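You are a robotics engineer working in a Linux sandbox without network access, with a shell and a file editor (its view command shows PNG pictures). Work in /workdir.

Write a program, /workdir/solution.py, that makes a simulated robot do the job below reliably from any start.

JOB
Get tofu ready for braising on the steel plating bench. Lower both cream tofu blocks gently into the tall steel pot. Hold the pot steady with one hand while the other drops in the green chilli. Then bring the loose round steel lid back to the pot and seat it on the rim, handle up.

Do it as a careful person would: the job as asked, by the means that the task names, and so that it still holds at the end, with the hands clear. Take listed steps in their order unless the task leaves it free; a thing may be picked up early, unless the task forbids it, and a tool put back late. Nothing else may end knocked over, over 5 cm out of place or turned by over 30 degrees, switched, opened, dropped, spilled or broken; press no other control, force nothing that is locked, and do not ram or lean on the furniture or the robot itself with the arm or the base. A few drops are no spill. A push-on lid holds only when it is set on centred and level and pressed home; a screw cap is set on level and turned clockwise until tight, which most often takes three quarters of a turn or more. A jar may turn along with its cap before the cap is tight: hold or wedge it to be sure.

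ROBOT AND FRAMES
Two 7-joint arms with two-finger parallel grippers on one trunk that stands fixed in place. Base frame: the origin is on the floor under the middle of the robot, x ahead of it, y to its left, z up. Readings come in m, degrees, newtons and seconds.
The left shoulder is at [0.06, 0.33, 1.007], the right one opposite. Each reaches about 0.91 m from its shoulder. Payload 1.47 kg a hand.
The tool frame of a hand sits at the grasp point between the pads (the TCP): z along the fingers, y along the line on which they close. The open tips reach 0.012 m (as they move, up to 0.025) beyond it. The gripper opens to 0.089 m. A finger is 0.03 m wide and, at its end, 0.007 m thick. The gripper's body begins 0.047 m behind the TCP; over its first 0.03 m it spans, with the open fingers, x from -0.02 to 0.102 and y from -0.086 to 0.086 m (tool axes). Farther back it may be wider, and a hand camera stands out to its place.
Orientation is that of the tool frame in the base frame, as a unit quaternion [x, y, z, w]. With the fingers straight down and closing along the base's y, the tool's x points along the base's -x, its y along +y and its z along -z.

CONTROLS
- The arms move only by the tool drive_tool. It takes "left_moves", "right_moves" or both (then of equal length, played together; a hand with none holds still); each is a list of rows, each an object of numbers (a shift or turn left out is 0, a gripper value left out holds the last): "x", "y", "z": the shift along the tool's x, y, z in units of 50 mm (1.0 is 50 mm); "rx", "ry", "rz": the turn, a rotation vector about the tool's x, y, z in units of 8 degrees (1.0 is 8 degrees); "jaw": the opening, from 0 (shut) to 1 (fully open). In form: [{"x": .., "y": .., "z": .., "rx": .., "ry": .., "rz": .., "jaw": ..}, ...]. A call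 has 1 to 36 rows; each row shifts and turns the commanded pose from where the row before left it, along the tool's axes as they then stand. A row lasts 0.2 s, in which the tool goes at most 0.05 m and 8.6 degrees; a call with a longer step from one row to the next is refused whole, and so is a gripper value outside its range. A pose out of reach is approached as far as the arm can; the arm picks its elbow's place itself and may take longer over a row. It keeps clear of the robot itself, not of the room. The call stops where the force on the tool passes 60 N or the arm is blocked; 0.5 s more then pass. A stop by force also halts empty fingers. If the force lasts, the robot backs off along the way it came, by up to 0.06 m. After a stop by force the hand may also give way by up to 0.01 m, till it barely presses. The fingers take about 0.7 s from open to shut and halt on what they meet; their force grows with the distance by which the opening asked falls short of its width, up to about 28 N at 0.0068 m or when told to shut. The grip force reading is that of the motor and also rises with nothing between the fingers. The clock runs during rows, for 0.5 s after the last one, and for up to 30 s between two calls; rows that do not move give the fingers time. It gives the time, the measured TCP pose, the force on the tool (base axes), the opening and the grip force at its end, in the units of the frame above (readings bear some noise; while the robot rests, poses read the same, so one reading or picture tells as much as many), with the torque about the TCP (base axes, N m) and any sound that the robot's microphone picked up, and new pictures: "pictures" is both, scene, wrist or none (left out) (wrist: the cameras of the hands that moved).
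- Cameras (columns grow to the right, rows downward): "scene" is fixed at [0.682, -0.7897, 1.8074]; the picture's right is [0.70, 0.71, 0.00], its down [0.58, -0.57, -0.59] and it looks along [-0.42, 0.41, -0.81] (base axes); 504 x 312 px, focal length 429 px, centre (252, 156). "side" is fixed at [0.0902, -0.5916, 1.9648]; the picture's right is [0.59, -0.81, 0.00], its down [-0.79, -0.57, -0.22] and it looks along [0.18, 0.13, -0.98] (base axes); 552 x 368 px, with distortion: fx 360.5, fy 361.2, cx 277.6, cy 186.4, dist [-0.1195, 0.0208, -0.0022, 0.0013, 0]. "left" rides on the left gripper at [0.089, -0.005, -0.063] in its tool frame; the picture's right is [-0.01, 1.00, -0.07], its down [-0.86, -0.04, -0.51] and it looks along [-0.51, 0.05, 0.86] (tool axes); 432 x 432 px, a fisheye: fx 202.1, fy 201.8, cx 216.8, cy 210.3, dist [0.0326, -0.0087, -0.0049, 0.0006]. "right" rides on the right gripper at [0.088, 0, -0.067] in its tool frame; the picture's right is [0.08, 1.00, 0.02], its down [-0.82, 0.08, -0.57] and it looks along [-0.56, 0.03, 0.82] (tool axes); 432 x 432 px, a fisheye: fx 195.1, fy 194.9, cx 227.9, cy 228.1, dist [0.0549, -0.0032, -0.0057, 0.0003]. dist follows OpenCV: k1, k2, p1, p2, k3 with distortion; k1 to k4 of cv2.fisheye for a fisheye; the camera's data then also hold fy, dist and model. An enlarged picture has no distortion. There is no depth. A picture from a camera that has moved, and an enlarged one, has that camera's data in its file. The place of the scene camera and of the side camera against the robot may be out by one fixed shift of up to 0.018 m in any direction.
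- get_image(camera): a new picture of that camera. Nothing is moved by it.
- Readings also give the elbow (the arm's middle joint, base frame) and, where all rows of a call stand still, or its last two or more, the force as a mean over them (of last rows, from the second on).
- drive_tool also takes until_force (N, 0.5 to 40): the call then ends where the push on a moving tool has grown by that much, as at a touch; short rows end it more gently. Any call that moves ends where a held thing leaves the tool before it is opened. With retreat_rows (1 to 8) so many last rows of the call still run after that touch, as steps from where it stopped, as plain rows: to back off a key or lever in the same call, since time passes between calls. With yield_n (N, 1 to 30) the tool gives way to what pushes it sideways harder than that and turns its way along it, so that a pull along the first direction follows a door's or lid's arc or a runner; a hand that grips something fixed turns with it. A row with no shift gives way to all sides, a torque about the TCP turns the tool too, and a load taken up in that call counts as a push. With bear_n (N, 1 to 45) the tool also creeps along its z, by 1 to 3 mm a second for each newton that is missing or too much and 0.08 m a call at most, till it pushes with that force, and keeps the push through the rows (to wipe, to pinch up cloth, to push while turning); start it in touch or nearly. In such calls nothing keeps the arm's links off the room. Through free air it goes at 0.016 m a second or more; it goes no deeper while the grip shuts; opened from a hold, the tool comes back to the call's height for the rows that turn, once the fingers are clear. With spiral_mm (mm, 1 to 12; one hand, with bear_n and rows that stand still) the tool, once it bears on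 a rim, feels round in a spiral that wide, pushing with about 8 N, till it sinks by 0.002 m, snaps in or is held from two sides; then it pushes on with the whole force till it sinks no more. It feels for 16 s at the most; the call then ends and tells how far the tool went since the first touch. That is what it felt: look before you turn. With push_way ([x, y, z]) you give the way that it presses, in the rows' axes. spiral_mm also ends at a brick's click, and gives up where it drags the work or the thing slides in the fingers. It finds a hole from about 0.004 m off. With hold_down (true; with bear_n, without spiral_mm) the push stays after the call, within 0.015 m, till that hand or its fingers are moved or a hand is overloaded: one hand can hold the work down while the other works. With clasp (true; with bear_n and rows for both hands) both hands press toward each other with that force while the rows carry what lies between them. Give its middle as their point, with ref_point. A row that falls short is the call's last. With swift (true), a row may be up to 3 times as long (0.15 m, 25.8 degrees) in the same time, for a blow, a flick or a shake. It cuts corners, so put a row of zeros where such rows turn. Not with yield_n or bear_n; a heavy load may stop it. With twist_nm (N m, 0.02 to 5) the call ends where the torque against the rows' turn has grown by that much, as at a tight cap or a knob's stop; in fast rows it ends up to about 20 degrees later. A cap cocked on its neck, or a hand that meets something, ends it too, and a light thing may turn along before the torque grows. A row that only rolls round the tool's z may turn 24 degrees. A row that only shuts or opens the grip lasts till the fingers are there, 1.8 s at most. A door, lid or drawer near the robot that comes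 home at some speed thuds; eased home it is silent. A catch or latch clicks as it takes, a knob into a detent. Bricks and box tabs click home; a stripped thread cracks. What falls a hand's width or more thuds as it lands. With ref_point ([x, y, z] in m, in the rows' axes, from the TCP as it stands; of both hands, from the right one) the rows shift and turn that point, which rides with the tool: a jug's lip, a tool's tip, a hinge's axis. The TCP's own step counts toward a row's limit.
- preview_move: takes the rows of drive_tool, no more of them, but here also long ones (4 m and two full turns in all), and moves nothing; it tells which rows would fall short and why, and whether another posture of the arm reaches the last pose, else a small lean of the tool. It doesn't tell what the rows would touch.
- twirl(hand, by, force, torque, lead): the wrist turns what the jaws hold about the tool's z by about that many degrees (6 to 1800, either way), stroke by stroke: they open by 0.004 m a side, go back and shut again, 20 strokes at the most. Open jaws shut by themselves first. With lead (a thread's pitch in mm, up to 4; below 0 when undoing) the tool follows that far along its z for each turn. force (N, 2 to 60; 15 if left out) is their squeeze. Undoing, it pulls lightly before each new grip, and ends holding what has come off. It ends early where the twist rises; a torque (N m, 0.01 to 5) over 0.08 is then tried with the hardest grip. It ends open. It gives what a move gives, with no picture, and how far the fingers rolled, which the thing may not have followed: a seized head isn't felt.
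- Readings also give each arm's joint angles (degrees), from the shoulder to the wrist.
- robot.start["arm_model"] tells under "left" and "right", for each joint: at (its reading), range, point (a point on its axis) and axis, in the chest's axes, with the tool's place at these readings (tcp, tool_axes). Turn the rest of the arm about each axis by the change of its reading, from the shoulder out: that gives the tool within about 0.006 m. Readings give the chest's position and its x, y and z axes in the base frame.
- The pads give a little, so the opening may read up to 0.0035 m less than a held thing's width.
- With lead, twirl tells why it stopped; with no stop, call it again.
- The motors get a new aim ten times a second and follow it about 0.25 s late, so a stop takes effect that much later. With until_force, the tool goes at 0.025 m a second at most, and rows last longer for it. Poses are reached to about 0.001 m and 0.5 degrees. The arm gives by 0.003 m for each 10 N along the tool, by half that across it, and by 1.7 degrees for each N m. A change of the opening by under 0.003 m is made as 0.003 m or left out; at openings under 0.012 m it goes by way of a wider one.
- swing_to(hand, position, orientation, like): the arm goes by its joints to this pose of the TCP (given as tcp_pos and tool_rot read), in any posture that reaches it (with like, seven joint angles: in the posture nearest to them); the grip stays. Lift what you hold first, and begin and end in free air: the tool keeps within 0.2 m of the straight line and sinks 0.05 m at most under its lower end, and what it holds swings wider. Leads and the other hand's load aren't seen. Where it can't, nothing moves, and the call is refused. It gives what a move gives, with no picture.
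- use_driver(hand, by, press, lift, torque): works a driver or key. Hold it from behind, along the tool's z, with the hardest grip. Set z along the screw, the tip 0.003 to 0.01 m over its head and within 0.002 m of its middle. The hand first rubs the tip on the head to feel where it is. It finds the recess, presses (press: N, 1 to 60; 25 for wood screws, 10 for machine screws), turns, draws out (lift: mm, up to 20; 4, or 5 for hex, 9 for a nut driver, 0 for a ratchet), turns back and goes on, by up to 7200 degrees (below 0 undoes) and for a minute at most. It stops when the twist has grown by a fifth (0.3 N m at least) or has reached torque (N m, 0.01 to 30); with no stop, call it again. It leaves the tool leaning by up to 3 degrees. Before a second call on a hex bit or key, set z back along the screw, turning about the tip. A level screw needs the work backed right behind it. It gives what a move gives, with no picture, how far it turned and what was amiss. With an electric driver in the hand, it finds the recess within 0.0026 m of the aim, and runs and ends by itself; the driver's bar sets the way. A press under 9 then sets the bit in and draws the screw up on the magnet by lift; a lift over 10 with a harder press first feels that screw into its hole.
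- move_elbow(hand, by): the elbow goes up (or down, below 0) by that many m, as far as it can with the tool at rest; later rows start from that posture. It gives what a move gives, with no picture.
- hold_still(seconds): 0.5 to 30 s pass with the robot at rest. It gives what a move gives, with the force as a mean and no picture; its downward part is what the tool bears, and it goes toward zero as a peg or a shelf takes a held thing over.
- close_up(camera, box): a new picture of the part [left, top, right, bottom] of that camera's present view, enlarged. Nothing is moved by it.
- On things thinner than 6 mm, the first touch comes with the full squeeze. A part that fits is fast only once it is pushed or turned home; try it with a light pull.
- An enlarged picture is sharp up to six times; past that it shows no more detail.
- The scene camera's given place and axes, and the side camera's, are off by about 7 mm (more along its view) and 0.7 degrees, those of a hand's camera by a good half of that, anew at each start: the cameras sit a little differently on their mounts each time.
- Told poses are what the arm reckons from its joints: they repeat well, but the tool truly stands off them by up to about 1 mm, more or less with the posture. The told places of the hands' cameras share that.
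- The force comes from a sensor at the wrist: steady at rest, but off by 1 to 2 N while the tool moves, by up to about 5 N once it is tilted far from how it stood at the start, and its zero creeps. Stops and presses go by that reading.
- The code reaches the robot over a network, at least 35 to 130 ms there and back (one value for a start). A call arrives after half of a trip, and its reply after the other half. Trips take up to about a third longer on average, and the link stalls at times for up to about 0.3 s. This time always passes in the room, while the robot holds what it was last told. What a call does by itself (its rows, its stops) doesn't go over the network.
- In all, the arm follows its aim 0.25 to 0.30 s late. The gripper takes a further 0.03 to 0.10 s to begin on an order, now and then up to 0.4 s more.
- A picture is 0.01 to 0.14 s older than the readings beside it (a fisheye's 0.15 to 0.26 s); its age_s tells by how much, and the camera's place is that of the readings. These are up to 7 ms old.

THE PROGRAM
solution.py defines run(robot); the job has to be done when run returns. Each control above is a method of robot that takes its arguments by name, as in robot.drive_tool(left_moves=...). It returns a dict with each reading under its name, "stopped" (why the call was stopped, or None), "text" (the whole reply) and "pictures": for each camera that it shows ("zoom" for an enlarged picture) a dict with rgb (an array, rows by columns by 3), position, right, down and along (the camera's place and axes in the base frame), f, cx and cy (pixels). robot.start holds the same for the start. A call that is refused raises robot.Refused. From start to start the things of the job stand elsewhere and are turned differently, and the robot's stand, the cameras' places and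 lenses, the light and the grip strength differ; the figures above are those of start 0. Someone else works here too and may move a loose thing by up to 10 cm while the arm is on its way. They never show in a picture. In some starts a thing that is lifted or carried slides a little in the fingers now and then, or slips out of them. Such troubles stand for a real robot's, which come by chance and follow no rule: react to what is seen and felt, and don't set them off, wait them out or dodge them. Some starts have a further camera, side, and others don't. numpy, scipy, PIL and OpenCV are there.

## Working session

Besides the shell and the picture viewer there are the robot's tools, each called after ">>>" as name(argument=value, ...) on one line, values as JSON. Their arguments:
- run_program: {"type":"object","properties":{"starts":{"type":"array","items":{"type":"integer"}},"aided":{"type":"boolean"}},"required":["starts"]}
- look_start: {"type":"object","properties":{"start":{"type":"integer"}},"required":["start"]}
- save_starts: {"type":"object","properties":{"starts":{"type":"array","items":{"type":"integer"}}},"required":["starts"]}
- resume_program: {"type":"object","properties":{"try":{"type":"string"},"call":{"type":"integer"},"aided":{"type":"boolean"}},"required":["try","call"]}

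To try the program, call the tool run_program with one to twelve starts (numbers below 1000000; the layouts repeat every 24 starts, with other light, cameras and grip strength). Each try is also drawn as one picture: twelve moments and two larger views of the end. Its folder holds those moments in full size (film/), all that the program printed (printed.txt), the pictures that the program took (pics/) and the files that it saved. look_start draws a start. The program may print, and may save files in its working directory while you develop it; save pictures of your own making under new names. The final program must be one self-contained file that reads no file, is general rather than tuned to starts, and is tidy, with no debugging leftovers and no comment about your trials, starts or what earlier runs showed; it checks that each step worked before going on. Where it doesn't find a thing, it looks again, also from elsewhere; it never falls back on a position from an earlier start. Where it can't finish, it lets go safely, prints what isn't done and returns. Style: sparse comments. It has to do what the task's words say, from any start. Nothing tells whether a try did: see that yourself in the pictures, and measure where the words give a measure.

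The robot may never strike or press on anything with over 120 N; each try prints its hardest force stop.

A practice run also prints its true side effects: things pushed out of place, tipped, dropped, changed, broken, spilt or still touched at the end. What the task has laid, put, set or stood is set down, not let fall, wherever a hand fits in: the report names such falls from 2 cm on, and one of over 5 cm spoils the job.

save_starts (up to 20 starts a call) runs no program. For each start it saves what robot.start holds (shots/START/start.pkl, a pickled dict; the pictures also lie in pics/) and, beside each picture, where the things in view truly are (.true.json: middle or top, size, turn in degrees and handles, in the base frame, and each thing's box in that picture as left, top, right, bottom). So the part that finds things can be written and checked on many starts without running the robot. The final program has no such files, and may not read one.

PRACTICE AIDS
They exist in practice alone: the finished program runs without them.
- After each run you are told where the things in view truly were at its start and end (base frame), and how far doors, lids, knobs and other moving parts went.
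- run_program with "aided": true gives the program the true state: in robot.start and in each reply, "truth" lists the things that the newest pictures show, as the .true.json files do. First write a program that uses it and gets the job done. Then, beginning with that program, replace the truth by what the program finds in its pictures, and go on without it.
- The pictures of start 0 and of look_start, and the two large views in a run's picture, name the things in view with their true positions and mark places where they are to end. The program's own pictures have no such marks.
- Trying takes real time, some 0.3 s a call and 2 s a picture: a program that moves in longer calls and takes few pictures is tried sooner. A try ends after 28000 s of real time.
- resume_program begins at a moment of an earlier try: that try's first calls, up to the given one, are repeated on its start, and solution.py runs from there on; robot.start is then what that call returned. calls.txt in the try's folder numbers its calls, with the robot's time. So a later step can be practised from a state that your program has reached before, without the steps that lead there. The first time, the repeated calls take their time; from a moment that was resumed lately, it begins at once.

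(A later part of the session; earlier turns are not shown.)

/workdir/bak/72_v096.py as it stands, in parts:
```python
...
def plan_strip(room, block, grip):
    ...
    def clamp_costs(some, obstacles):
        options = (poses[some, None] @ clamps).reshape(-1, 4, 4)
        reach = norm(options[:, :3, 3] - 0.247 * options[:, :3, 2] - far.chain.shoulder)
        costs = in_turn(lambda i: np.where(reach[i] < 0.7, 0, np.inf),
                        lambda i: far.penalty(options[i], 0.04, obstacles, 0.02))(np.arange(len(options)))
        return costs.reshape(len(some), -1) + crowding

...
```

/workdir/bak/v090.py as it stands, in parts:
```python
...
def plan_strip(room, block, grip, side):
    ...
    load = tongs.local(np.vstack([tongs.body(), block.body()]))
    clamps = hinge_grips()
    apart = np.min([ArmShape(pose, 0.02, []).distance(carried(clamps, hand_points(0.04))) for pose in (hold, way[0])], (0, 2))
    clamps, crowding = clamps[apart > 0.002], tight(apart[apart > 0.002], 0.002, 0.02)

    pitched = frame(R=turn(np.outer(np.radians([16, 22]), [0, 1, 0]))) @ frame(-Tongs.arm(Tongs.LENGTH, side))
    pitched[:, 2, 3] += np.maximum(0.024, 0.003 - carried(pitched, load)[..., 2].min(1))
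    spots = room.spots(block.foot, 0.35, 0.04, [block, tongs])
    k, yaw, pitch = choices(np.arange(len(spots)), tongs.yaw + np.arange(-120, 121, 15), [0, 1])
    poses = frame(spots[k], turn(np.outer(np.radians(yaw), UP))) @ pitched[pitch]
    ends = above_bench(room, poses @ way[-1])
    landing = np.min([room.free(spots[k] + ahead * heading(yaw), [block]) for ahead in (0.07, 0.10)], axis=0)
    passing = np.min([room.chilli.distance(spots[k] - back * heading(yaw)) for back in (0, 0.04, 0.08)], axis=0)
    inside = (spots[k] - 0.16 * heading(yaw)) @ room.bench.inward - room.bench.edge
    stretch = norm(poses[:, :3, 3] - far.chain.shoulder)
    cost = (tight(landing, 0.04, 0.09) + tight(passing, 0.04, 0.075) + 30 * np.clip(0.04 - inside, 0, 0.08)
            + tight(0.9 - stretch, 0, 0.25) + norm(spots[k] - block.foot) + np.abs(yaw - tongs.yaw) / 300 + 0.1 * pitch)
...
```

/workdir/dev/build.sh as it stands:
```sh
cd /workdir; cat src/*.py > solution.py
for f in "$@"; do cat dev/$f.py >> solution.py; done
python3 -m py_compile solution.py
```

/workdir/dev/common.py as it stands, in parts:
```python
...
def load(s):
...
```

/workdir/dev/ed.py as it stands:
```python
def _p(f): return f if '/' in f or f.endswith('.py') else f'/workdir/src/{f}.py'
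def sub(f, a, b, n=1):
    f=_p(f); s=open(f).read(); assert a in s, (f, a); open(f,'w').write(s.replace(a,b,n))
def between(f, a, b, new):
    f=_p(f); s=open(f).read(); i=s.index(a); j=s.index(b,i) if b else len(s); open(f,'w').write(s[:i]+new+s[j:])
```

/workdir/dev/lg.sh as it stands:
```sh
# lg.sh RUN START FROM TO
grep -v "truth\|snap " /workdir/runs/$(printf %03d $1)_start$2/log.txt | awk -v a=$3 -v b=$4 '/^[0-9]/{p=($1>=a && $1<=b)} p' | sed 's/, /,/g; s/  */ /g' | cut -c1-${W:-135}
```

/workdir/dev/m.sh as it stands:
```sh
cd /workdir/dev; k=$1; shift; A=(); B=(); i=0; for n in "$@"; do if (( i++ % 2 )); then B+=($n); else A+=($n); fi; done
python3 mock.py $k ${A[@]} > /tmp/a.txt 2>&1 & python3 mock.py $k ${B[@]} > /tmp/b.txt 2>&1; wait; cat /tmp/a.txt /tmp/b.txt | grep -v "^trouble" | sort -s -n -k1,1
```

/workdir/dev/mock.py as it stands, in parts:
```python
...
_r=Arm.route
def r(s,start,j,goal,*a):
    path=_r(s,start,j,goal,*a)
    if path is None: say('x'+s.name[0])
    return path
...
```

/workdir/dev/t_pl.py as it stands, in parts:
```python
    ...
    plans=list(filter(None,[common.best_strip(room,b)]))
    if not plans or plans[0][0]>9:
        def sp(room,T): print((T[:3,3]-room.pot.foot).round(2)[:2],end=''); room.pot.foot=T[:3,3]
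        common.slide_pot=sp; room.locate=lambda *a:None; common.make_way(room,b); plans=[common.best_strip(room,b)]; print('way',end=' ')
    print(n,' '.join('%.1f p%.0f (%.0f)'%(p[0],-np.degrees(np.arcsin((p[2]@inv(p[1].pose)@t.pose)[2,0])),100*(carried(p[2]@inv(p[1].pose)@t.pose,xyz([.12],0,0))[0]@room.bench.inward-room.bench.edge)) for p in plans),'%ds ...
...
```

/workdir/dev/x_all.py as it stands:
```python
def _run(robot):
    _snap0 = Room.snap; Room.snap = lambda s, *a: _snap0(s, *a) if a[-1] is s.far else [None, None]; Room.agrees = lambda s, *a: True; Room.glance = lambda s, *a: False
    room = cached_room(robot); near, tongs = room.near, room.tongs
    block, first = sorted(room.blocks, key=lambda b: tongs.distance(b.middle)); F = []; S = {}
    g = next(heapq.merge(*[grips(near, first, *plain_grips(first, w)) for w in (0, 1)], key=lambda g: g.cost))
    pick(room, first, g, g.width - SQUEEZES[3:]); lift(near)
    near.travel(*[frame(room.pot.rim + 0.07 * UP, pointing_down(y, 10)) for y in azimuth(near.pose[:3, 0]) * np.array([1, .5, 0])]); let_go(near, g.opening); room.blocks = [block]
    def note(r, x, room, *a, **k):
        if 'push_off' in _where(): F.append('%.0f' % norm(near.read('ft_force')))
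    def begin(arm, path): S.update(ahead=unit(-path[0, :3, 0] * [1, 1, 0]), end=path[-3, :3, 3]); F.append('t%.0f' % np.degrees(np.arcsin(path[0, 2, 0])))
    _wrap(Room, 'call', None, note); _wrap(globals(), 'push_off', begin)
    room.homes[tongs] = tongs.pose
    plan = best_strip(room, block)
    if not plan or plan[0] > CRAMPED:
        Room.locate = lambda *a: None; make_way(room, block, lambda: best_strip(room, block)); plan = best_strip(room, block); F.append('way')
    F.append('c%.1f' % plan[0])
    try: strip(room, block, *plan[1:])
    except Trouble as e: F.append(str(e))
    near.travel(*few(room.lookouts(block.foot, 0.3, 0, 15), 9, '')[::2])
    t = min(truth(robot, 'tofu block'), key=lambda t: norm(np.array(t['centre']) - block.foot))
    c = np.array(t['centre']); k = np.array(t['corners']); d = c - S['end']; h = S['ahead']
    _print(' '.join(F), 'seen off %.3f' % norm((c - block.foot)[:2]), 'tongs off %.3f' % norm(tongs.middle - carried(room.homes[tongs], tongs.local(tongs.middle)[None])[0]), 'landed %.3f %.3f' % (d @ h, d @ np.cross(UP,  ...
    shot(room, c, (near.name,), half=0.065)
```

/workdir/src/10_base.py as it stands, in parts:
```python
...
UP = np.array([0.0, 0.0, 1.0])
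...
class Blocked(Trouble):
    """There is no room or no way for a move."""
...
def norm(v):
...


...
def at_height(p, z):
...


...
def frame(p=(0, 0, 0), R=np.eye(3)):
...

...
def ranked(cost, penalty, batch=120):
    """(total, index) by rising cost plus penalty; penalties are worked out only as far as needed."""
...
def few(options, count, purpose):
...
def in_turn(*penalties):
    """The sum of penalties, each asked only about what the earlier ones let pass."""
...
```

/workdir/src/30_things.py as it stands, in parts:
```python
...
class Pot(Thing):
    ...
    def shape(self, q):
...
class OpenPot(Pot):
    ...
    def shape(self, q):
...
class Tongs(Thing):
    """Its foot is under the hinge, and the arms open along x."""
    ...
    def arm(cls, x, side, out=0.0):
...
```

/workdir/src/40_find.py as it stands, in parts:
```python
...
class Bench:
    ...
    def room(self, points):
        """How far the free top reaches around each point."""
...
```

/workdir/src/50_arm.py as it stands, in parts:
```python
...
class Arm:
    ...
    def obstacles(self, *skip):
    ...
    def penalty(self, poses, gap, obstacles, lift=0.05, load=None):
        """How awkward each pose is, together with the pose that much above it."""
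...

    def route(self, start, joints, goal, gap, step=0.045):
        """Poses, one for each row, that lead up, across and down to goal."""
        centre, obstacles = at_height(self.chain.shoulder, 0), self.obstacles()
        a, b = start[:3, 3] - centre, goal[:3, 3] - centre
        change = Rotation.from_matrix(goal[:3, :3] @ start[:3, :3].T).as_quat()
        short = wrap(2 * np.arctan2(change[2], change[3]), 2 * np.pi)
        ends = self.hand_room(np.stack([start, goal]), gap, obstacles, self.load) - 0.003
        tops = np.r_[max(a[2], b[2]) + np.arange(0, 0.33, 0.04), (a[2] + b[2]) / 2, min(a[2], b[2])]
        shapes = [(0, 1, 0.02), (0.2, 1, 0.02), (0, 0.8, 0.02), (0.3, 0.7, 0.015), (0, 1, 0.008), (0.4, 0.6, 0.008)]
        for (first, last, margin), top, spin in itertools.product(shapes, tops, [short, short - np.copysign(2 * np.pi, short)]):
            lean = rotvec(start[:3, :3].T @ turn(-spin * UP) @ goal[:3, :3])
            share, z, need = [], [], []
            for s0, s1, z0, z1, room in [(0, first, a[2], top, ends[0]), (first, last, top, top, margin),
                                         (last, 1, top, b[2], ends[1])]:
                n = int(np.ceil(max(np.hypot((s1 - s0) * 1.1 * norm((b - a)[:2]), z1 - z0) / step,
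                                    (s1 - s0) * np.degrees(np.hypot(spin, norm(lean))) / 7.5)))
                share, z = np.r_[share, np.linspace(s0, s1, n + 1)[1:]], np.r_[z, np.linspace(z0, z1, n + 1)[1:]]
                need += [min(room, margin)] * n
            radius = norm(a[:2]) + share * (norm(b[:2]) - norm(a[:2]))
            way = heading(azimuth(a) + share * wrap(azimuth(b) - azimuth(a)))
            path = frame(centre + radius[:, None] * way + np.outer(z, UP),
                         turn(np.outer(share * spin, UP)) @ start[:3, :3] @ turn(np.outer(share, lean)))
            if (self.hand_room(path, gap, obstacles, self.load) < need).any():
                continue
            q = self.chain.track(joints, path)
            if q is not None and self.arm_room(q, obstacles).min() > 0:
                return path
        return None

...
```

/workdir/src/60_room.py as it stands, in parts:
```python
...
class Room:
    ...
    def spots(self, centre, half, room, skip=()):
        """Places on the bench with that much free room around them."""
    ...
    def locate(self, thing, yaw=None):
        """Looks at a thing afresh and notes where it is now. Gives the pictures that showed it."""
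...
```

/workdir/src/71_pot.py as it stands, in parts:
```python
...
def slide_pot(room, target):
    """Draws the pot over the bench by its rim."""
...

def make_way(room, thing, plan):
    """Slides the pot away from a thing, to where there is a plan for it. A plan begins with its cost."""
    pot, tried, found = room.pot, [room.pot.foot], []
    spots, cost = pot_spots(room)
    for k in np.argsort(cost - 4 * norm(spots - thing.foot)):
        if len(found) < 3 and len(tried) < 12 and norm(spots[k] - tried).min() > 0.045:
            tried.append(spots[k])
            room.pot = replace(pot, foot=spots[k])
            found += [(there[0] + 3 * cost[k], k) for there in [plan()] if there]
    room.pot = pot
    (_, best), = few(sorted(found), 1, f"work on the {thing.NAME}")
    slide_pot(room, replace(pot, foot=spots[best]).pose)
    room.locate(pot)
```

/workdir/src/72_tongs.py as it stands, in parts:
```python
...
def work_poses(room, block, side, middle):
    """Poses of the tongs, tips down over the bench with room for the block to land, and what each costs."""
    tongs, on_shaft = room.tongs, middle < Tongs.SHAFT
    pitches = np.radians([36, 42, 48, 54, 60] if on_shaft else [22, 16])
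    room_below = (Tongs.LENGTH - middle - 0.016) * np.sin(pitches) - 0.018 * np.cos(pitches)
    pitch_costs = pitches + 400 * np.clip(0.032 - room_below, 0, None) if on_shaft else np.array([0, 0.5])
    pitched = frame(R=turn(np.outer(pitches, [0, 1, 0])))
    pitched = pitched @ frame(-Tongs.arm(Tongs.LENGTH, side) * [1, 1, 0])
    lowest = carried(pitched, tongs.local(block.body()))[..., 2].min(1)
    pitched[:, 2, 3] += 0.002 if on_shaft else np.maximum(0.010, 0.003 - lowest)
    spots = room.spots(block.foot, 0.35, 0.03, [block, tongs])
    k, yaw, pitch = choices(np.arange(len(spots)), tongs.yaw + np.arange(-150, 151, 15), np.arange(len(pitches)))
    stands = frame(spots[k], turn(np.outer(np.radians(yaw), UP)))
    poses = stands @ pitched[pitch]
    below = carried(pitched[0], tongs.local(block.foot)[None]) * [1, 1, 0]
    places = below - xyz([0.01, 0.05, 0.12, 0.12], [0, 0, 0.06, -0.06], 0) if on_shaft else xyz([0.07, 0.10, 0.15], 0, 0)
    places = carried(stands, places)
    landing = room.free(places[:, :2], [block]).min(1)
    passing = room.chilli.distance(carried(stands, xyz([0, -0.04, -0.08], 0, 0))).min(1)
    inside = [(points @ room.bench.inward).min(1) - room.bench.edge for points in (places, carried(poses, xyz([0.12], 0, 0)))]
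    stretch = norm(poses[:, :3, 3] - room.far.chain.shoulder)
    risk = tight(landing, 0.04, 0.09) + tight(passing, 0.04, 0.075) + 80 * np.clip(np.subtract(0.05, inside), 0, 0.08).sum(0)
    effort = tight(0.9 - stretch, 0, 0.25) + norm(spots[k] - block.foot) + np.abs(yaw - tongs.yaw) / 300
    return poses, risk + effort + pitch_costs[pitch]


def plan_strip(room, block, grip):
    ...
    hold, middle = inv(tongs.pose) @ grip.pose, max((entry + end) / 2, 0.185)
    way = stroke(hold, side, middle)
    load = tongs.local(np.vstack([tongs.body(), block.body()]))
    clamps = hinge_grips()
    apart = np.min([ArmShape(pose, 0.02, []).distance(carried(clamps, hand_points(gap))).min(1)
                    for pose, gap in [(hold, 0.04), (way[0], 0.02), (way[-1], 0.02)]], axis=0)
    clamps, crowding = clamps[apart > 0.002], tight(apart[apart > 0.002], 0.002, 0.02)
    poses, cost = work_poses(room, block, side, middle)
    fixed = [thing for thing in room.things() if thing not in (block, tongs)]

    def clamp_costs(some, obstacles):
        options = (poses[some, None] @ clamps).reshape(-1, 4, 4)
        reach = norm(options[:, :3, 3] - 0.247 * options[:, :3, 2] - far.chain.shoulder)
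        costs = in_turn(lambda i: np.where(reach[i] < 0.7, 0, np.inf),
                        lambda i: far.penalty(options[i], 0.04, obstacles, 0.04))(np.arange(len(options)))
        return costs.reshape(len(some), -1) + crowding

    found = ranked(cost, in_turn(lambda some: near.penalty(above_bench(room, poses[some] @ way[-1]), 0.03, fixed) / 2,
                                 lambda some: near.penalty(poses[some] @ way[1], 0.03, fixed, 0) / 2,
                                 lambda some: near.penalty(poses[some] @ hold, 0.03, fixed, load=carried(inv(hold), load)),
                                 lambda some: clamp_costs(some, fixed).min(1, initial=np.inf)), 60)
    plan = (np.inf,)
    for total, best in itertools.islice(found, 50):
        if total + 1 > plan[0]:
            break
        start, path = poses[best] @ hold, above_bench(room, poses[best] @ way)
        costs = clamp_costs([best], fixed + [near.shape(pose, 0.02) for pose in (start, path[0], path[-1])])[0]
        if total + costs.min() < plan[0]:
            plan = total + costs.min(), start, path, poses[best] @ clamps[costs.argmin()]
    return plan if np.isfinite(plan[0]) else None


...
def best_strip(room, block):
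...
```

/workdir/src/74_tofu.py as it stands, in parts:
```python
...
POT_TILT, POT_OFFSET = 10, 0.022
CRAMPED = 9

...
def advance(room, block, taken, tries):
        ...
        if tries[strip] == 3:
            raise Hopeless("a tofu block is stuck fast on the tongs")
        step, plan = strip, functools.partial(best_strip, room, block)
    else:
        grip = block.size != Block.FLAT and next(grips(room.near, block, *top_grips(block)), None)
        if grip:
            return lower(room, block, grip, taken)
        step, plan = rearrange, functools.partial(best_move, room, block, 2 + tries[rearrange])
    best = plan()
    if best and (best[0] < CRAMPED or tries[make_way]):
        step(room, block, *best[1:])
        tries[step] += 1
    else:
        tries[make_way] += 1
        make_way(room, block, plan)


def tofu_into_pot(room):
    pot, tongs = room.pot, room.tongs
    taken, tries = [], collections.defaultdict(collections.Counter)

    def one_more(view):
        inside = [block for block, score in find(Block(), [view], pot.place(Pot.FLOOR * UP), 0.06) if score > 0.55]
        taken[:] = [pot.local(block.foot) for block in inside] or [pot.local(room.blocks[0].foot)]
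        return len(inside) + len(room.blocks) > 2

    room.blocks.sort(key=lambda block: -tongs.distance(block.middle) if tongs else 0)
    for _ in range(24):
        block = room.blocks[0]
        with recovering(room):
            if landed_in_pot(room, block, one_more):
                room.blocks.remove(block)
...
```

>>> run_program(starts=[120,121,132,137,138,142,143], aided=true)

```text
start 120: the program ran to its end; ended at 163 s after 65 calls; force stops 0; side effects: none; picture: runs/101_start120/film.png
truly, at the start (base frame, m): tofu block middle [0.524, -0.366, 0.834]; soup pot middle [0.385, -0.459, 0.909], turned 83.0 degrees; tofu block middle [0.623, -0.277, 0.834]; chilli middle [0.562, -0.183, 0.829], turned -128.0 degrees; pot lid middle [0.065, -0.669, 0.839], turned -112.0 degrees
truly, at the end (base frame, m): tofu block middle [0.341, -0.525, 0.849]; soup pot middle [0.332, -0.534, 0.909], turned 82.0 degrees; tofu block middle [0.672, -0.168, 0.834]; chilli middle [0.562, -0.183, 0.829], turned -128.0 degrees; pot lid middle [0.065, -0.669, 0.839], turned -112.0 degrees; tongs middle [0.727, -0.328, 0.834], turned -168.0 degrees; side plate middle [0.772, 0.0, 0.854], turned 111.0 degrees; side plate middle [0.772, 0.0, 0.843], turned -107.0 degrees; side plate middle [0.773, -0.001, 0.832], turned 106.0 degrees; sizzle board middle [0.927, -0.18, 0.927], turned 152.0 degrees; sizzle board middle [0.926, -0.179, 0.903], turned 151.0 degrees; sizzle board middle [0.926, -0.18, 0.879], turned 151.0 degrees; sizzle board middle [0.925, -0.18, 0.855], turned 151.0 degrees; induction plate heat dial middle [0.636, -0.492, 0.855], turned to 210.0 degrees (shut 210.0, open 0.0); sizzle board middle [0.926, -0.179, 0.831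], turned 151.0 degrees; rice bowl middle [0.905, 0.103, 0.857], turned -25.0 degrees
truly, parts that move: induction plate heat dial turns from 210 (shut) to 0 (open) degrees: 210 at the start, 210 to 210 on the way, 210 at the end; microwave time dial turns from 0 (shut) to 330 (open) degrees: 0 at the start, 0 to 0 on the way, 0 at the end
way c7.3 t59 2 1 4 4 1 seen off 0.003 tongs off 0.001 landed -0.069 -0.062 sides [48. 68. 47. 68.] top 0.036

start 121: the program ran to its end; ended at 60 s after 20 calls; force stops 0; side effects: tongs was pushed out of place; tongs/arm is still touched; picture: runs/101_start121/film.png
truly, at the start (base frame, m): tofu block middle [0.534, -0.345, 0.827]; soup pot middle [0.403, -0.518, 0.902], turned 144.0 degrees; tofu block middle [0.629, -0.252, 0.827]; chilli middle [0.536, -0.165, 0.822], turned -124.0 degrees; pot lid middle [0.159, -0.637, 0.832], turned 115.0 degrees
truly, at the end (base frame, m): tofu block middle [0.415, -0.507, 0.843]; soup pot middle [0.403, -0.518, 0.902], turned 144.0 degrees; tofu block middle [0.4, -0.275, 1.014]; chilli middle [0.536, -0.165, 0.822], turned -124.0 degrees; pot lid middle [0.159, -0.637, 0.832], turned 115.0 degrees; tongs middle [0.48, -0.307, 1.007], turned -166.0 degrees; induction plate heat dial middle [0.652, -0.466, 0.849], turned to 210.0 degrees (shut 210.0, open 0.0); side plate middle [0.527, -0.257, 0.658], turned -160.0 degrees; side plate middle [0.527, -0.258, 0.647], turned 117.0 degrees; side plate middle [0.527, -0.258, 0.636], turned 105.0 degrees; side plate middle [0.528, -0.258, 0.625], turned -138.0 degrees; side plate middle [0.527, -0.258, 0.614], turned -111.0 degrees; rice bowl middle [0.364, -0.346, 0.624], turned 55.0 degrees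; side plate middle [0.527, -0.258, 0.603], turned 27.0 degrees; side plate middle [0.762, -0.002, 0.847], turned -151.0 degrees; rice bowl middle [0.364, -0.346, 0.61], turned -63.0 degrees
truly, parts that move: induction plate heat dial turns from 210 (shut) to 0 (open) degrees: 210 at the start, 210 to 210 on the way, 210 at the end
KeyError: 'end'

start 132: the program ran to its end; ended at 85 s after 36 calls; force stops 0; side effects: tongs was pushed out of place; tongs/arm is still touched; picture: runs/101_start132/film.png
truly, at the start (base frame, m): tofu block middle [0.508, -0.411, 0.844]; soup pot middle [0.401, -0.507, 0.919], turned -47.0 degrees; tofu block middle [0.612, -0.323, 0.845]; chilli middle [0.673, -0.225, 0.839], turned -160.0 degrees; pot lid middle [0.1, -0.675, 0.849], turned -179.0 degrees
truly, at the end (base frame, m): tofu block middle [0.436, -0.477, 0.86]; soup pot middle [0.401, -0.507, 0.919], turned -47.0 degrees; tofu block middle [0.415, -0.401, 0.844]; chilli middle [0.673, -0.225, 0.839], turned -160.0 degrees; pot lid middle [0.1, -0.675, 0.849], turned -179.0 degrees; tongs middle [0.575, -0.456, 1.031], turned -42.0 degrees; induction plate heat dial middle [0.618, -0.539, 0.866], turned to 210.0 degrees (shut 210.0, open 0.0); sizzle plate middle [0.807, -0.636, 0.912], turned 131.0 degrees; induction plate middle [0.794, -0.62, 0.862], turned -139.0 degrees; bench cloth middle [0.533, -0.762, 0.831], its own corners [[0.636, -0.729, 0.83], [0.635, -0.729, 0.832], [0.482, -0.855, 0.832], [0.484, -0.857, 0.83]], 53% lying open; rice bowl middle [0.404, -0.427, 0.641], turned -9.0 degrees; rice bowl middle [0.404, -0.426, 0.627], turned -127.0 degrees; rice bowl middle [0.404, -0.427, 0.613], turned -150.0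 degrees; rice bowl middle [0.404, -0.426, 0.599], turned -98.0 degrees; rice bowl middle [0.404, -0.427, 0.585], turned 58.0 degrees; rice bowl middle [0.404, -0.426, 0.571], turned 18.0 degrees
truly, parts that move: induction plate heat dial turns from 210 (shut) to 0 (open) degrees: 210 at the start, 210 to 210 on the way, 210 at the end
c6.4 t48 0 0 1 the left arm fell short seen off 0.054 tongs off 0.219 landed -0.085 -0.039 sides [51. 68. 48. 69.] top 0.033

start 137: the program ran to its end; ended at 113 s after 52 calls; force stops 0; side effects: none; picture: runs/101_start137/film.png
truly, at the start (base frame, m): tofu block middle [0.521, -0.342, 0.841]; soup pot middle [0.424, -0.532, 0.916], turned 113.0 degrees; tofu block middle [0.615, -0.251, 0.841]; chilli middle [0.301, -0.364, 0.836], turned 3.0 degrees; pot lid middle [0.115, -0.644, 0.846], turned 74.0 degrees
truly, at the end (base frame, m): tofu block middle [0.401, -0.518, 0.847]; soup pot middle [0.424, -0.532, 0.916], turned 113.0 degrees; tofu block middle [0.574, -0.187, 0.85]; chilli middle [0.301, -0.364, 0.836], turned 3.0 degrees; pot lid middle [0.115, -0.644, 0.846], turned 74.0 degrees; tongs middle [0.714, -0.267, 0.841], turned -148.0 degrees; induction plate heat dial middle [0.638, -0.464, 0.862], turned to 210.0 degrees (shut 210.0, open 0.0); side plate middle [0.749, 0.008, 0.861], turned 120.0 degrees; side plate middle [0.749, 0.007, 0.85], turned -98.0 degrees; side plate middle [0.75, 0.007, 0.839], turned 115.0 degrees; sizzle board middle [0.936, -0.117, 0.934], turned 154.0 degrees
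truly, parts that move: induction plate heat dial turns from 210 (shut) to 0 (open) degrees: 210 at the start, 210 to 210 on the way, 210 at the end
c4.9 t54 1 1 16 10 1 seen off 0.001 tongs off 0.000 landed -0.068 -0.031 sides [80. 50. 68. 28.] top 0.050

start 138: the program ran to its end; ended at 110 s after 49 calls; force stops 0; side effects: none; picture: runs/101_start138/film.png
truly, at the start (base frame, m): tofu block middle [0.531, -0.388, 0.826]; soup pot middle [0.434, -0.552, 0.901], turned 139.0 degrees; tofu block middle [0.621, -0.294, 0.827]; chilli middle [0.574, -0.16, 0.821], turned 47.0 degrees; pot lid middle [0.192, -0.633, 0.831], turned 160.0 degrees
truly, at the end (base frame, m): tofu block middle [0.444, -0.545, 0.842]; soup pot middle [0.434, -0.552, 0.901], turned 139.0 degrees; tofu block middle [0.647, -0.19, 0.826]; chilli middle [0.574, -0.16, 0.821], turned 47.0 degrees; pot lid middle [0.192, -0.633, 0.831], turned 160.0 degrees; tongs middle [0.718, -0.305, 0.826], turned -137.0 degrees; side plate middle [0.754, -0.04, 0.846], turned -165.0 degrees; side plate middle [0.755, -0.04, 0.835], turned -23.0 degrees; side plate middle [0.756, -0.039, 0.825], turned -170.0 degrees; induction plate heat dial middle [0.65, -0.508, 0.848], turned to 210.0 degrees (shut 210.0, open 0.0); sizzle board middle [0.94, -0.154, 0.919], turned 155.0 degrees; sizzle board middle [0.939, -0.153, 0.895], turned 155.0 degrees; sizzle board middle [0.939, -0.154, 0.871], turned 154.0 degrees; sizzle board middle [0.939, -0.154, 0.847], turned 155.0 degrees; sizzle board middle [0.94, -0.153, 0.823], turned 155.0 degrees
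truly, parts that move: induction plate heat dial turns from 210 (shut) to 0 (open) degrees: 210 at the start, 210 to 210 on the way, 210 at the end; microwave time dial turns from 0 (shut) to 330 (open) degrees: 0 at the start, 0 to 0 on the way, 0 at the end
c7.6 t54 1 1 1 seen off 0.002 tongs off 0.001 landed -0.057 -0.049 sides [48. 74. 48. 71.] top 0.030

start 142: the program ran to its end; ended at 108 s after 51 calls; force stops 0; side effects: none; picture: runs/101_start142/film.png
truly, at the start (base frame, m): tofu block middle [0.57, -0.284, 0.839]; soup pot middle [0.43, -0.391, 0.915], turned 58.0 degrees; tofu block middle [0.656, -0.186, 0.84]; chilli middle [0.694, -0.07, 0.835], turned 177.0 degrees; pot lid middle [0.234, -0.567, 0.845], turned 61.0 degrees
truly, at the end (base frame, m): tofu block middle [0.421, -0.421, 0.845]; soup pot middle [0.43, -0.391, 0.915], turned 58.0 degrees; tofu block middle [0.599, -0.159, 0.84]; chilli middle [0.694, -0.07, 0.835], turned 177.0 degrees; pot lid middle [0.234, -0.567, 0.845], turned 61.0 degrees; tongs middle [0.744, -0.213, 0.84], turned -156.0 degrees; induction plate heat dial middle [0.697, -0.395, 0.861], turned to 210.0 degrees (shut 210.0, open 0.0); side plate middle [0.751, 0.086, 0.86], turned 114.0 degrees; side plate middle [0.751, 0.085, 0.849], turned -104.0 degrees; side plate middle [0.752, 0.085, 0.838], turned 109.0 degrees
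truly, parts that move: induction plate heat dial turns from 210 (shut) to 0 (open) degrees: 210 at the start, 210 to 210 on the way, 210 at the end
c6.6 t59 0 0 7 2 1 seen off 0.001 tongs off 0.001 landed 0.014 -0.004 sides [47. 69. 47. 69.] top 0.033

start 143: the program ran to its end; ended at 111 s after 47 calls; force stops 0; side effects: none; picture: runs/101_start143/film.png
truly, at the start (base frame, m): tofu block middle [0.559, -0.263, 0.843]; soup pot middle [0.475, -0.398, 0.918], turned -41.0 degrees; tofu block middle [0.638, -0.16, 0.843]; chilli middle [0.624, -0.041, 0.838], turned -172.0 degrees; pot lid middle [0.193, -0.636, 0.848], turned 88.0 degrees
truly, at the end (base frame, m): tofu block middle [0.484, -0.385, 0.858]; soup pot middle [0.475, -0.398, 0.918], turned -41.0 degrees; tofu block middle [0.562, -0.127, 0.843]; chilli middle [0.624, -0.041, 0.838], turned -172.0 degrees; pot lid middle [0.193, -0.636, 0.848], turned 88.0 degrees; tongs middle [0.715, -0.162, 0.843], turned -119.0 degrees; induction plate heat dial middle [0.691, -0.368, 0.865], turned to 210.0 degrees (shut 210.0, open 0.0); side plate middle [0.715, 0.113, 0.863], turned 119.0 degrees; side plate middle [0.715, 0.113, 0.852], turned -99.0 degrees; side plate middle [0.716, 0.112, 0.841], turned 115.0 degrees
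truly, parts that move: induction plate heat dial turns from 210 (shut) to 0 (open) degrees: 210 at the start, 210 to 210 on the way, 210 at the end
c7.5 t59 1 0 1 seen off 0.003 tongs off 0.001 landed -0.037 -0.028 sides [72. 47. 71. 49.] top 0.029
```

```bash
cd /workdir; W=190 bash dev/lg.sh 101 121 13 60 | grep -v skewer; echo;  W=190 bash dev/lg.sh 101 132 16 60 | grep -v skewer
```

```text
13 35s pick/feel/move r[0.699,-0.259,0.8436] F[0.3,-0.2,0.0] g21.5/0.2 q[10,29,-3,105,0,25,6] 
14 36s pick/jaw r[0.699,-0.2589,0.8439] F[0.1,0.2,0.2] g3.9/26.2 q[10,29,-3,105,0,25,6] 
15 38s lift/move r[0.6989,-0.2591,0.8883] F[0.0,0.1,-2.8] g3.9/25.2 q[10,25,-3,104,0,30,6] 
16 44s travel r[0.4639,-0.3317,0.9733] F[0.6,0.2,-2.3] g3.9/25.8 q[32,41,-26,76,-17,125,149] 
17 46s move r[0.4636,-0.331,0.9386] F[0.2,0.2,-2.1] g3.9/25.5 q[32,43,-26,79,-14,120,152] 
 NOROUTE
18 51s travel/unwind/swing l[0.2569,-0.0882,1.1715] F[-0.4,-0.2,0.0] g88.9/0.1 q[7,-62,56,143,154,15,31] 
 NOROUTE
19 60s travel r[0.4714,-0.2722,1.0258] F[0.3,0.1,-2.8] g3.9/25.6 q[66,-37,-47,132,-34,62,27] 
Traceback (most recent call last):
 File "solution.py",line 2121,in run
 _run(robot)
 ~~~~^^^^^^^
 File "solution.py",line 2192,in _run
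 c = np.array(t['centre']); k = np.array(t['corners']); d = c - S['end']; h = S['ahead']
 ~^^^^^^^
KeyError: 'end'

!!! KeyError: 'end'
cpu 8.688788822

16 40s travel r[0.447,-0.3343,0.9918] F[-0.2,0.0,-2.7] g3.9/25.8 q[19,25,-6,88,-22,118,158] 
17 42s move r[0.4459,-0.3341,0.9576] F[-0.4,-0.3,-2.4] g3.9/25.5 q[19,27,-6,92,-21,114,159] 
 NOROUTE
18 47s travel/unwind/swing l[0.2782,-0.1653,1.1881] F[0.1,0.3,-0.6] g88.9/0.2 q[67,-21,2,132,-135,28,-82] 
19 50s travel l[0.3427,-0.311,1.0065] F[0.3,0.6,-0.3] g55.0/0.0 q[69,21,2,112,-150,48,-63] 
20 54s feel/move l[0.382,-0.3575,1.0065] F[0.2,0.2,0.0] g55.0/0.1 q[66,31,2,96,-150,42,-65] 
21 55s jaw l[0.3824,-0.3574,1.0064] F[0.2,0.8,-0.3] g17.9/28.0 q[66,31,2,96,-150,42,-65] 
22 56s jaw r[0.4458,-0.3343,0.9574] F[-0.4,-0.4,-0.2] g10.1/0.1 q[19,26,-6,92,-21,113,160] 
23 57s push_off/move r[0.4655,-0.3168,0.9891] F[-0.2,-0.3,0.1] g10.1/0.0 q[19,22,-5,89,-18,111,159] 
24 59s push_off/move r[0.5038,-0.2944,0.9381] F[0.0,-0.3,0.2] g10.1/0.1 q[19,33,-5,80,-17,109,160] 
25 61s push_off r[0.4678,-0.3233,0.899] F[-0.4,-0.3,-0.2] g10.1/0.0 q[16,27,-4,97,-18,99,162] 
26 62s wipe/move l[0.3832,-0.3446,1.0034] F[-3.2,-8.5,12.8] g17.9/28.6 q[66,30,2,100,-154,45,-62] 
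27 65s jaw r[0.4663,-0.3216,0.8974] F[-0.3,-0.4,-0.1] g35.9/0.1 q[17,27,-4,97,-18,99,162] 
28 69s regrip/feel/move r[0.4498,-0.3252,0.9567] F[-0.4,-0.2,-0.1] g35.9/0.0 q[19,27,-5,90,-20,114,162] 
29 70s regrip/jaw r[0.4483,-0.3219,0.9564] F[-4.1,6.0,-0.1] g3.9/25.7 q[19,27,-5,90,-20,114,162] 
30 72s withdraw/jaw l[0.3898,-0.3423,0.9995] F[0.0,0.3,-0.1] g55.0/0.1 q[66,30,1,100,-155,45,-63] 
31 74s withdraw/move l[0.3489,-0.2915,0.9886] F[0.5,0.6,-0.2] g55.0/0.1 q[67,21,3,116,-153,51,-60] 
32 83s travel r[0.5337,-0.4519,1.1104] F[0.0,-0.3,-0.9] g3.9/26.2 q[103,-50,-79,75,-33,108,-88] 
33 85s travel r[0.5403,-0.4689,1.0448] F[-0.1,0.0,-1.1] g3.9/25.8 q[106,-57,-80,79,-45,110,-114] 
cpu 7.266668768
```

```bash
cd /workdir && cat > dev/e_.py <<'EOF'
from ed import *
sub('72_tongs', "tongs.yaw + np.arange(-150, 151, 15)", "tongs.yaw + np.arange(-120, 121, 15)")
sub('72_tongs', "np.abs(yaw - tongs.yaw) / 300", "((yaw - tongs.yaw) / 120)**2")
between('72_tongs', '    def clamp_costs(', '    found = ranked(cost, in_turn(lambda some: near', '''    drawn = frame(Tongs.arm(middle if middle < Tongs.SHAFT else Tongs.LENGTH, side) - Tongs.arm(Tongs.LENGTH, side))

    def clamp_costs(stands, obstacles):
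        options = (stands[:, None] @ clamps).reshape(-1, 4, 4)
        reach = norm(options[:, :3, 3] - 0.247 * options[:, :3, 2] - far.chain.shoulder)
        costs = in_turn(lambda i: np.where(reach[i] < 0.7, 0, np.inf),
                        lambda i: far.penalty(options[i], 0.055, obstacles, 0.02))(np.arange(len(options)))
        return costs.reshape(len(stands), -1) + crowding

''')
sub('72_tongs', "(block, tongs)]\n\n    drawn", "(block, tongs)]\n    drawn")
sub('72_tongs', "clamp_costs(some, fixed).min", "clamp_costs(poses[some], fixed).min")
between('72_tongs', '        costs = clamp_costs([best]', '    return plan if', '''        shapes = [near.shape(pose, 0.02) for pose in (start, path[0], path[-1])]
        costs = clamp_costs(poses[best] @ np.stack([np.eye(4), drawn]), fixed + shapes).max(0)
        total, clamp = total + costs.min(), poses[best] @ clamps[costs.argmin()]
        if total < plan[0] and far.route(far.pose, far.joints, clamp @ frame(-0.06 * UP), 0.055, obstacles=fixed + shapes[:1]) is None:
            total += 3
        if total < plan[0]:
            plan = total, start, path, clamp
''')
sub('50_arm', "goal, gap, step=0.045):", "goal, gap, step=0.045, obstacles=None):")
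sub('50_arm', "at_height(self.chain.shoulder, 0), self.obstacles()", "at_height(self.chain.shoulder, 0), obstacles or self.obstacles()")
sub('t_pl.py', "common.make_way(room,b)", "common.make_way(room,b,lambda:common.best_strip(room,b))")
EOF
cd dev; python3 e_.py; cd ..; bash dev/build.sh; cd dev; time timeout 550 python3 -u t_pl.py 0 1 12 17 18 22 23 16 3 4 5 8 13 14 19; cd ..;  bash dev/build.sh hooks world x_var x_all
```

```text
Traceback (most recent call last):
  File "/workdir/dev/t_pl.py", line 7, in <module>
    plans=list(filter(None,[common.best_strip(room,b)]))
                            ~~~~~~~~~~~~~~~~~^^^^^^^^
  File "/workdir/src/72_tongs.py", line 178, in best_strip
    plans = [(grip, plan_strip(room, block, grip)) for grip in itertools.islice(tongs_grips(room, side, entry), 3)]
                    ~~~~~~~~~~^^^^^^^^^^^^^^^^^^^
  File "/workdir/dev/mock.py", line 54, in g
    t=time.time(); r=f(*a,**k); say(name.replace('plan_','')[:5]+show(a,r)+('[%ds]'%(time.time()-t) if time.time()-t>6 else '')); return r
                     ~^^^^^^^^
  File "/workdir/src/72_tongs.py", line 119, in plan_strip
    if total < plan[0] and far.route(far.pose, far.joints, clamp @ frame(-0.06 * UP), 0.055, obstacles=fixed + shapes[:1]) is None:
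                           ~~~~~~~~~^^^^^^^^^^^^^^^^^^^^^^^^^^^^^^^^^^^^^^^^^^^^^^^^^^^^^^^^^^^^^^^^^^^^^^^^^^^^^^^^^^^^^^
TypeError: r() got an unexpected keyword argument 'obstacles'

real	0m1.607s
user	0m1.457s
sys	0m0.098s
```

View /workdir/v/a.png

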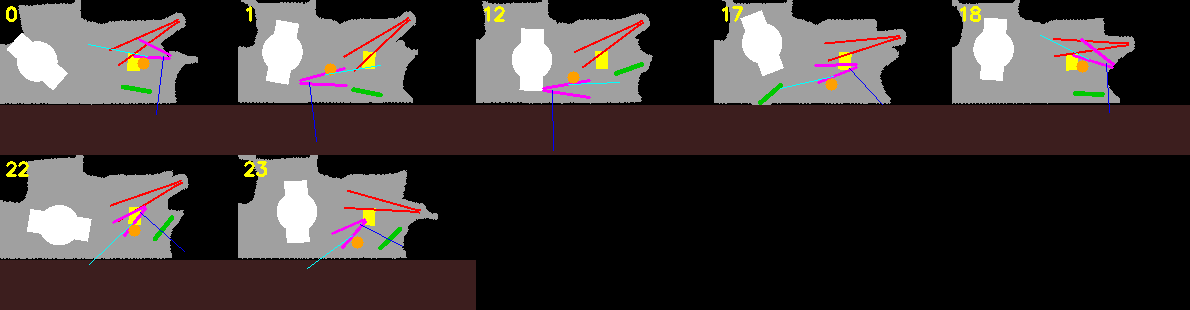

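```bash
cd /workdir && sed -i 's/^def r(s,start,j,goal,\*a):/def r(s,start,j,goal,*a,**k):/; s/path=_r(s,start,j,goal,\*a)/path=_r(s,start,j,goal,*a,**k)/; s/if path is None: say/if path is None and not k: say/' dev/mock.py; bash dev/build.sh; cd dev; time timeout 550 python3 -u t_pl.py 0 1 12 17 18 22 23 16 3 4 5 8 13 14 19; cd ..;  bash dev/build.sh hooks world x_var x_all
```

```text
[-0.05 -0.08]way 0 7.3 p60 (20) 14s | 1 4.9 p54 (18) 5s | 12 7.2 p42 (10) 2s | 17 5.6 p54 (14) 8s | 18 8.3 p54 (18) 8s | [ 0.   -0.05]way 22 4.1 p48 (12) 12s | 23 8.6 p42 (10) 10s | [-0.1 -0.1]way 16 4.0 p22 (12) 5s | 3 5.7 p22 (4) 1s | 4 2.7 p22 (9) 1s | 5 2.1 p22 (4) 0s | 8 8.9 p22 (-10) 2s | 13 3.1 p22 (5) 1s | 14 2.3 p22 (12) 3s | 19 5.0 p22 (3) 2s | 
real	1m23.510s
user	1m23.068s
sys	0m0.248s
```

View /workdir/v/a.png

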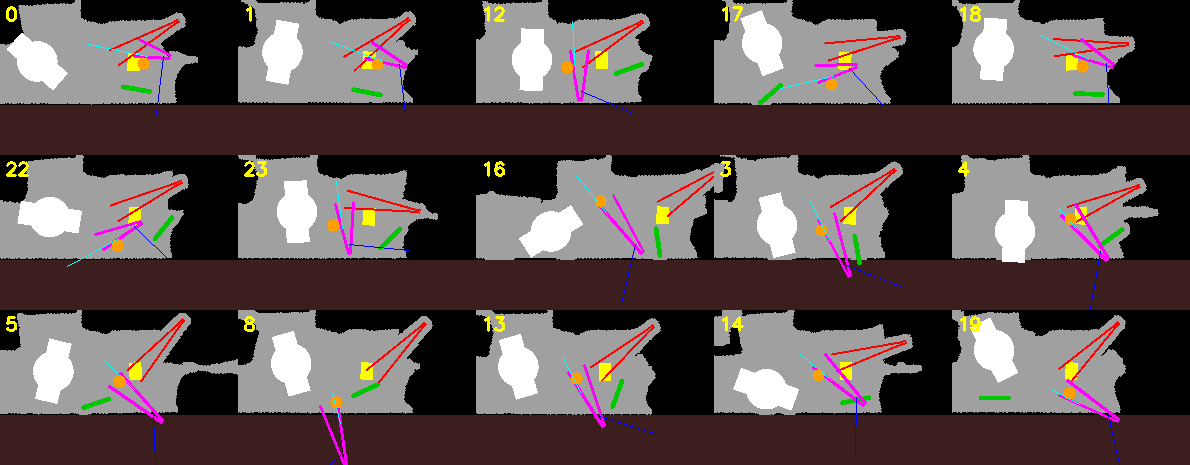

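```bash
cd /workdir && cat > dev/e_.py <<'EOF'
from ed import *
sub('72_tongs', "np.clip(np.subtract(0.05, inside), 0, 0.08)", "np.maximum(np.subtract(0.05, inside), 0)")
sub('72_tongs', "far.penalty(options[i], 0.055, obstacles, 0.02)", "far.penalty(options[i], 0.04, obstacles, 0.02)")
sub('72_tongs', "            total += 3\n", "            total += 1.5\n")
sub('71_pot', "def make_way(room, thing, plan):", "def make_way(room, thing, plan, limit):")
sub('71_pot', "to where there is a plan for it. A plan begins with its cost.", "if that makes a plan for it cheaper than limit. A plan begins with its cost.")
sub('71_pot', "for there in [plan()] if there]", "for there in [plan()] if there and there[0] < limit]")
sub('71_pot', "len(tried) < 12", "len(tried) < 9")
between('71_pot', "    (_, best), = few(sorted(found)", None, '''    if found:
        slide_pot(room, replace(pot, foot=spots[min(found)[1]]).pose)
        room.locate(pot)
    return bool(found)
''')
between('74_tofu', "    best = plan()\n", "def tofu_into_pot", '''    cost, *how = plan() or [np.inf]
    if cost > CRAMPED * (1 + tries[make_way]) and make_way(room, block, plan, cost - 1.5):
        tries[make_way] += 1
    elif how:
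        step(room, block, *how)
        tries[step] += 1
    else:
        raise Blocked("there is no room to work on the tofu")


''')
sub('74_tofu', "CRAMPED = 9", "CRAMPED = 6.5")
sub('t_pl.py', "common.best_strip(room,b)); plans", "common.best_strip(room,b),plans[0][0]-1.5 if plans else np.inf); plans")
sub('t_pl.py', "plans[0][0]>9", "plans[0][0]>CRAMPED")
sub('x_all.py', "lambda: best_strip(room, block));", "lambda: best_strip(room, block), plan[0] - 1.5 if plan else np.inf);")
EOF
cd dev; python3 e_.py; cd ..; bash dev/build.sh; cd dev; time timeout 550 python3 -u t_pl.py 0 1 12 17 18 22 23 8 3 19; cd ..;  bash dev/build.sh hooks world x_var x_all
```

```text
[-0.05 -0.08]way 0 7.3 p60 (20) 14s | 1 4.9 p54 (18) 4s | [-0.1  0. ]way 12 4.4 p42 (17) 32s | 17 4.9 p54 (14) 4s | [-0.05 -0.03]way 18 5.7 p54 (19) 54s | [ 0.   -0.05]way 22 4.1 p48 (12) 10s | [-0.08 -0.05]way 23 5.1 p42 (18) 66s | [-0.05  0.  ]way 8 1.3 p22 (11) 5s | 3 5.7 p22 (4) 1s | 19 5.1 p22 (3) 2s | 
real	3m18.381s
user	3m17.863s
sys	0m0.376s
```

View /workdir/v/a.png

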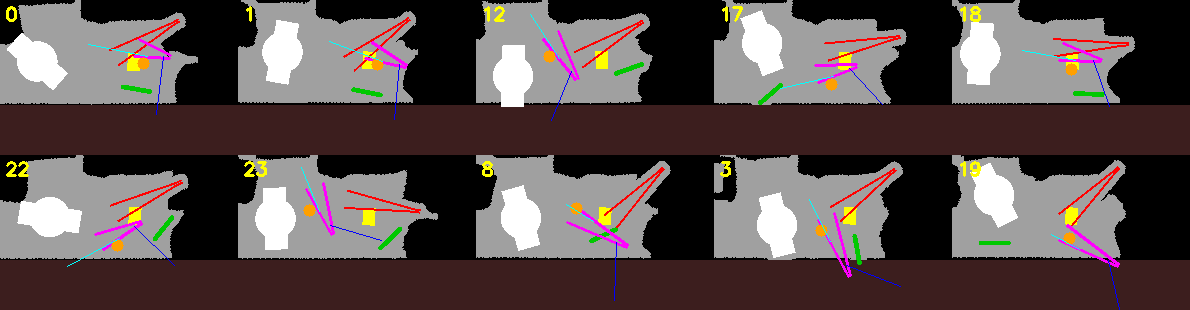

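```bash
cd /workdir; sed -i "s/^trace('plan_strip'.*//; s/^trace('plan_place'.*//" dev/mock.py; bash dev/build.sh; timeout 570 bash dev/m.sh tcl $(seq 0 23) | sed 's/<[a-z]* [0-9.]*> //g' | cut -c1-200
```

```text
0 lower slide[ 0.33 -0.53] y82 sw sw lower slide[ 0.38 -0.46] y82 hold_0.8 | 28s 1255rows
1 sw lower sw lower hold_1.0 | 13s 911rows
2 lower sw lower hold_1.0 | 8s 706rows
3 sw lower lower hold_0.6 | 12s 1066rows
4 sw lower lower sw hold_0.9 | 15s 1080rows
5 lower lower sw hold_1.0 | 10s 985rows
6 sw lower sw lower xr sw hold_1.0 xl sw | 10s 742rows
7 sw sw lower lower hold_0.9 sw | 8s 844rows
8 sw lower slide[ 0.4  -0.45] y122 xl sw sw lower slide[ 0.45 -0.45] y122 hold_0.6 sw | 20s 1335rows
9 lower nudge sw lower hold_1.5 | 7s 741rows
10 sw lower nudge lower hold_0.9 | 6s 704rows
11 lower sw sw lower hold_1.0 | 15s 855rows
12 sw lower slide[ 0.3  -0.51] y132 xl sw sw lower slide[ 0.4  -0.51] y132 sw hold_0.9 | 45s 1254rows
13 sw lower lower hold_0.8 sw | 11s 994rows
14 lower sw sw lower hold_0.8 | 18s 1145rows
15 sw lower sw lower hold_0.9 sw sw | 7s 704rows
16 xr lower slide[ 0.44 -0.36] y12 lower slide[ 0.54 -0.26] y12 hold_1.4 sw | 18s 1228rows
17 sw lower !UNREACH sw lower hold_0.6 sw | 12s 969rows
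18 sw lower nudge lower hold_0.9 | 7s 751rows
19 sw lower sw lower hold_0.8 sw sw | 11s 947rows
20 sw lower sw lower hold_1.1 | 9s 849rows
21 xr !UNREACH sw lower lower slide[ 0.3  -0.55] y116 hold_1.1 slide[ 0.15 -0.57] y116 | 23s 871rows
22 sw lower slide[ 0.43 -0.44] y58 !UNREACH sw lower slide[ 0.43 -0.39] y58 hold_1.0 | 20s 1165rows
23 sw lower nudge lower hold_0.9 sw | 6s 746rows
```

```bash
cd /workdir && bash dev/build.sh; cp solution.py bak/v102.py; bash dev/build.sh hooks
```

```text
(no output)
```

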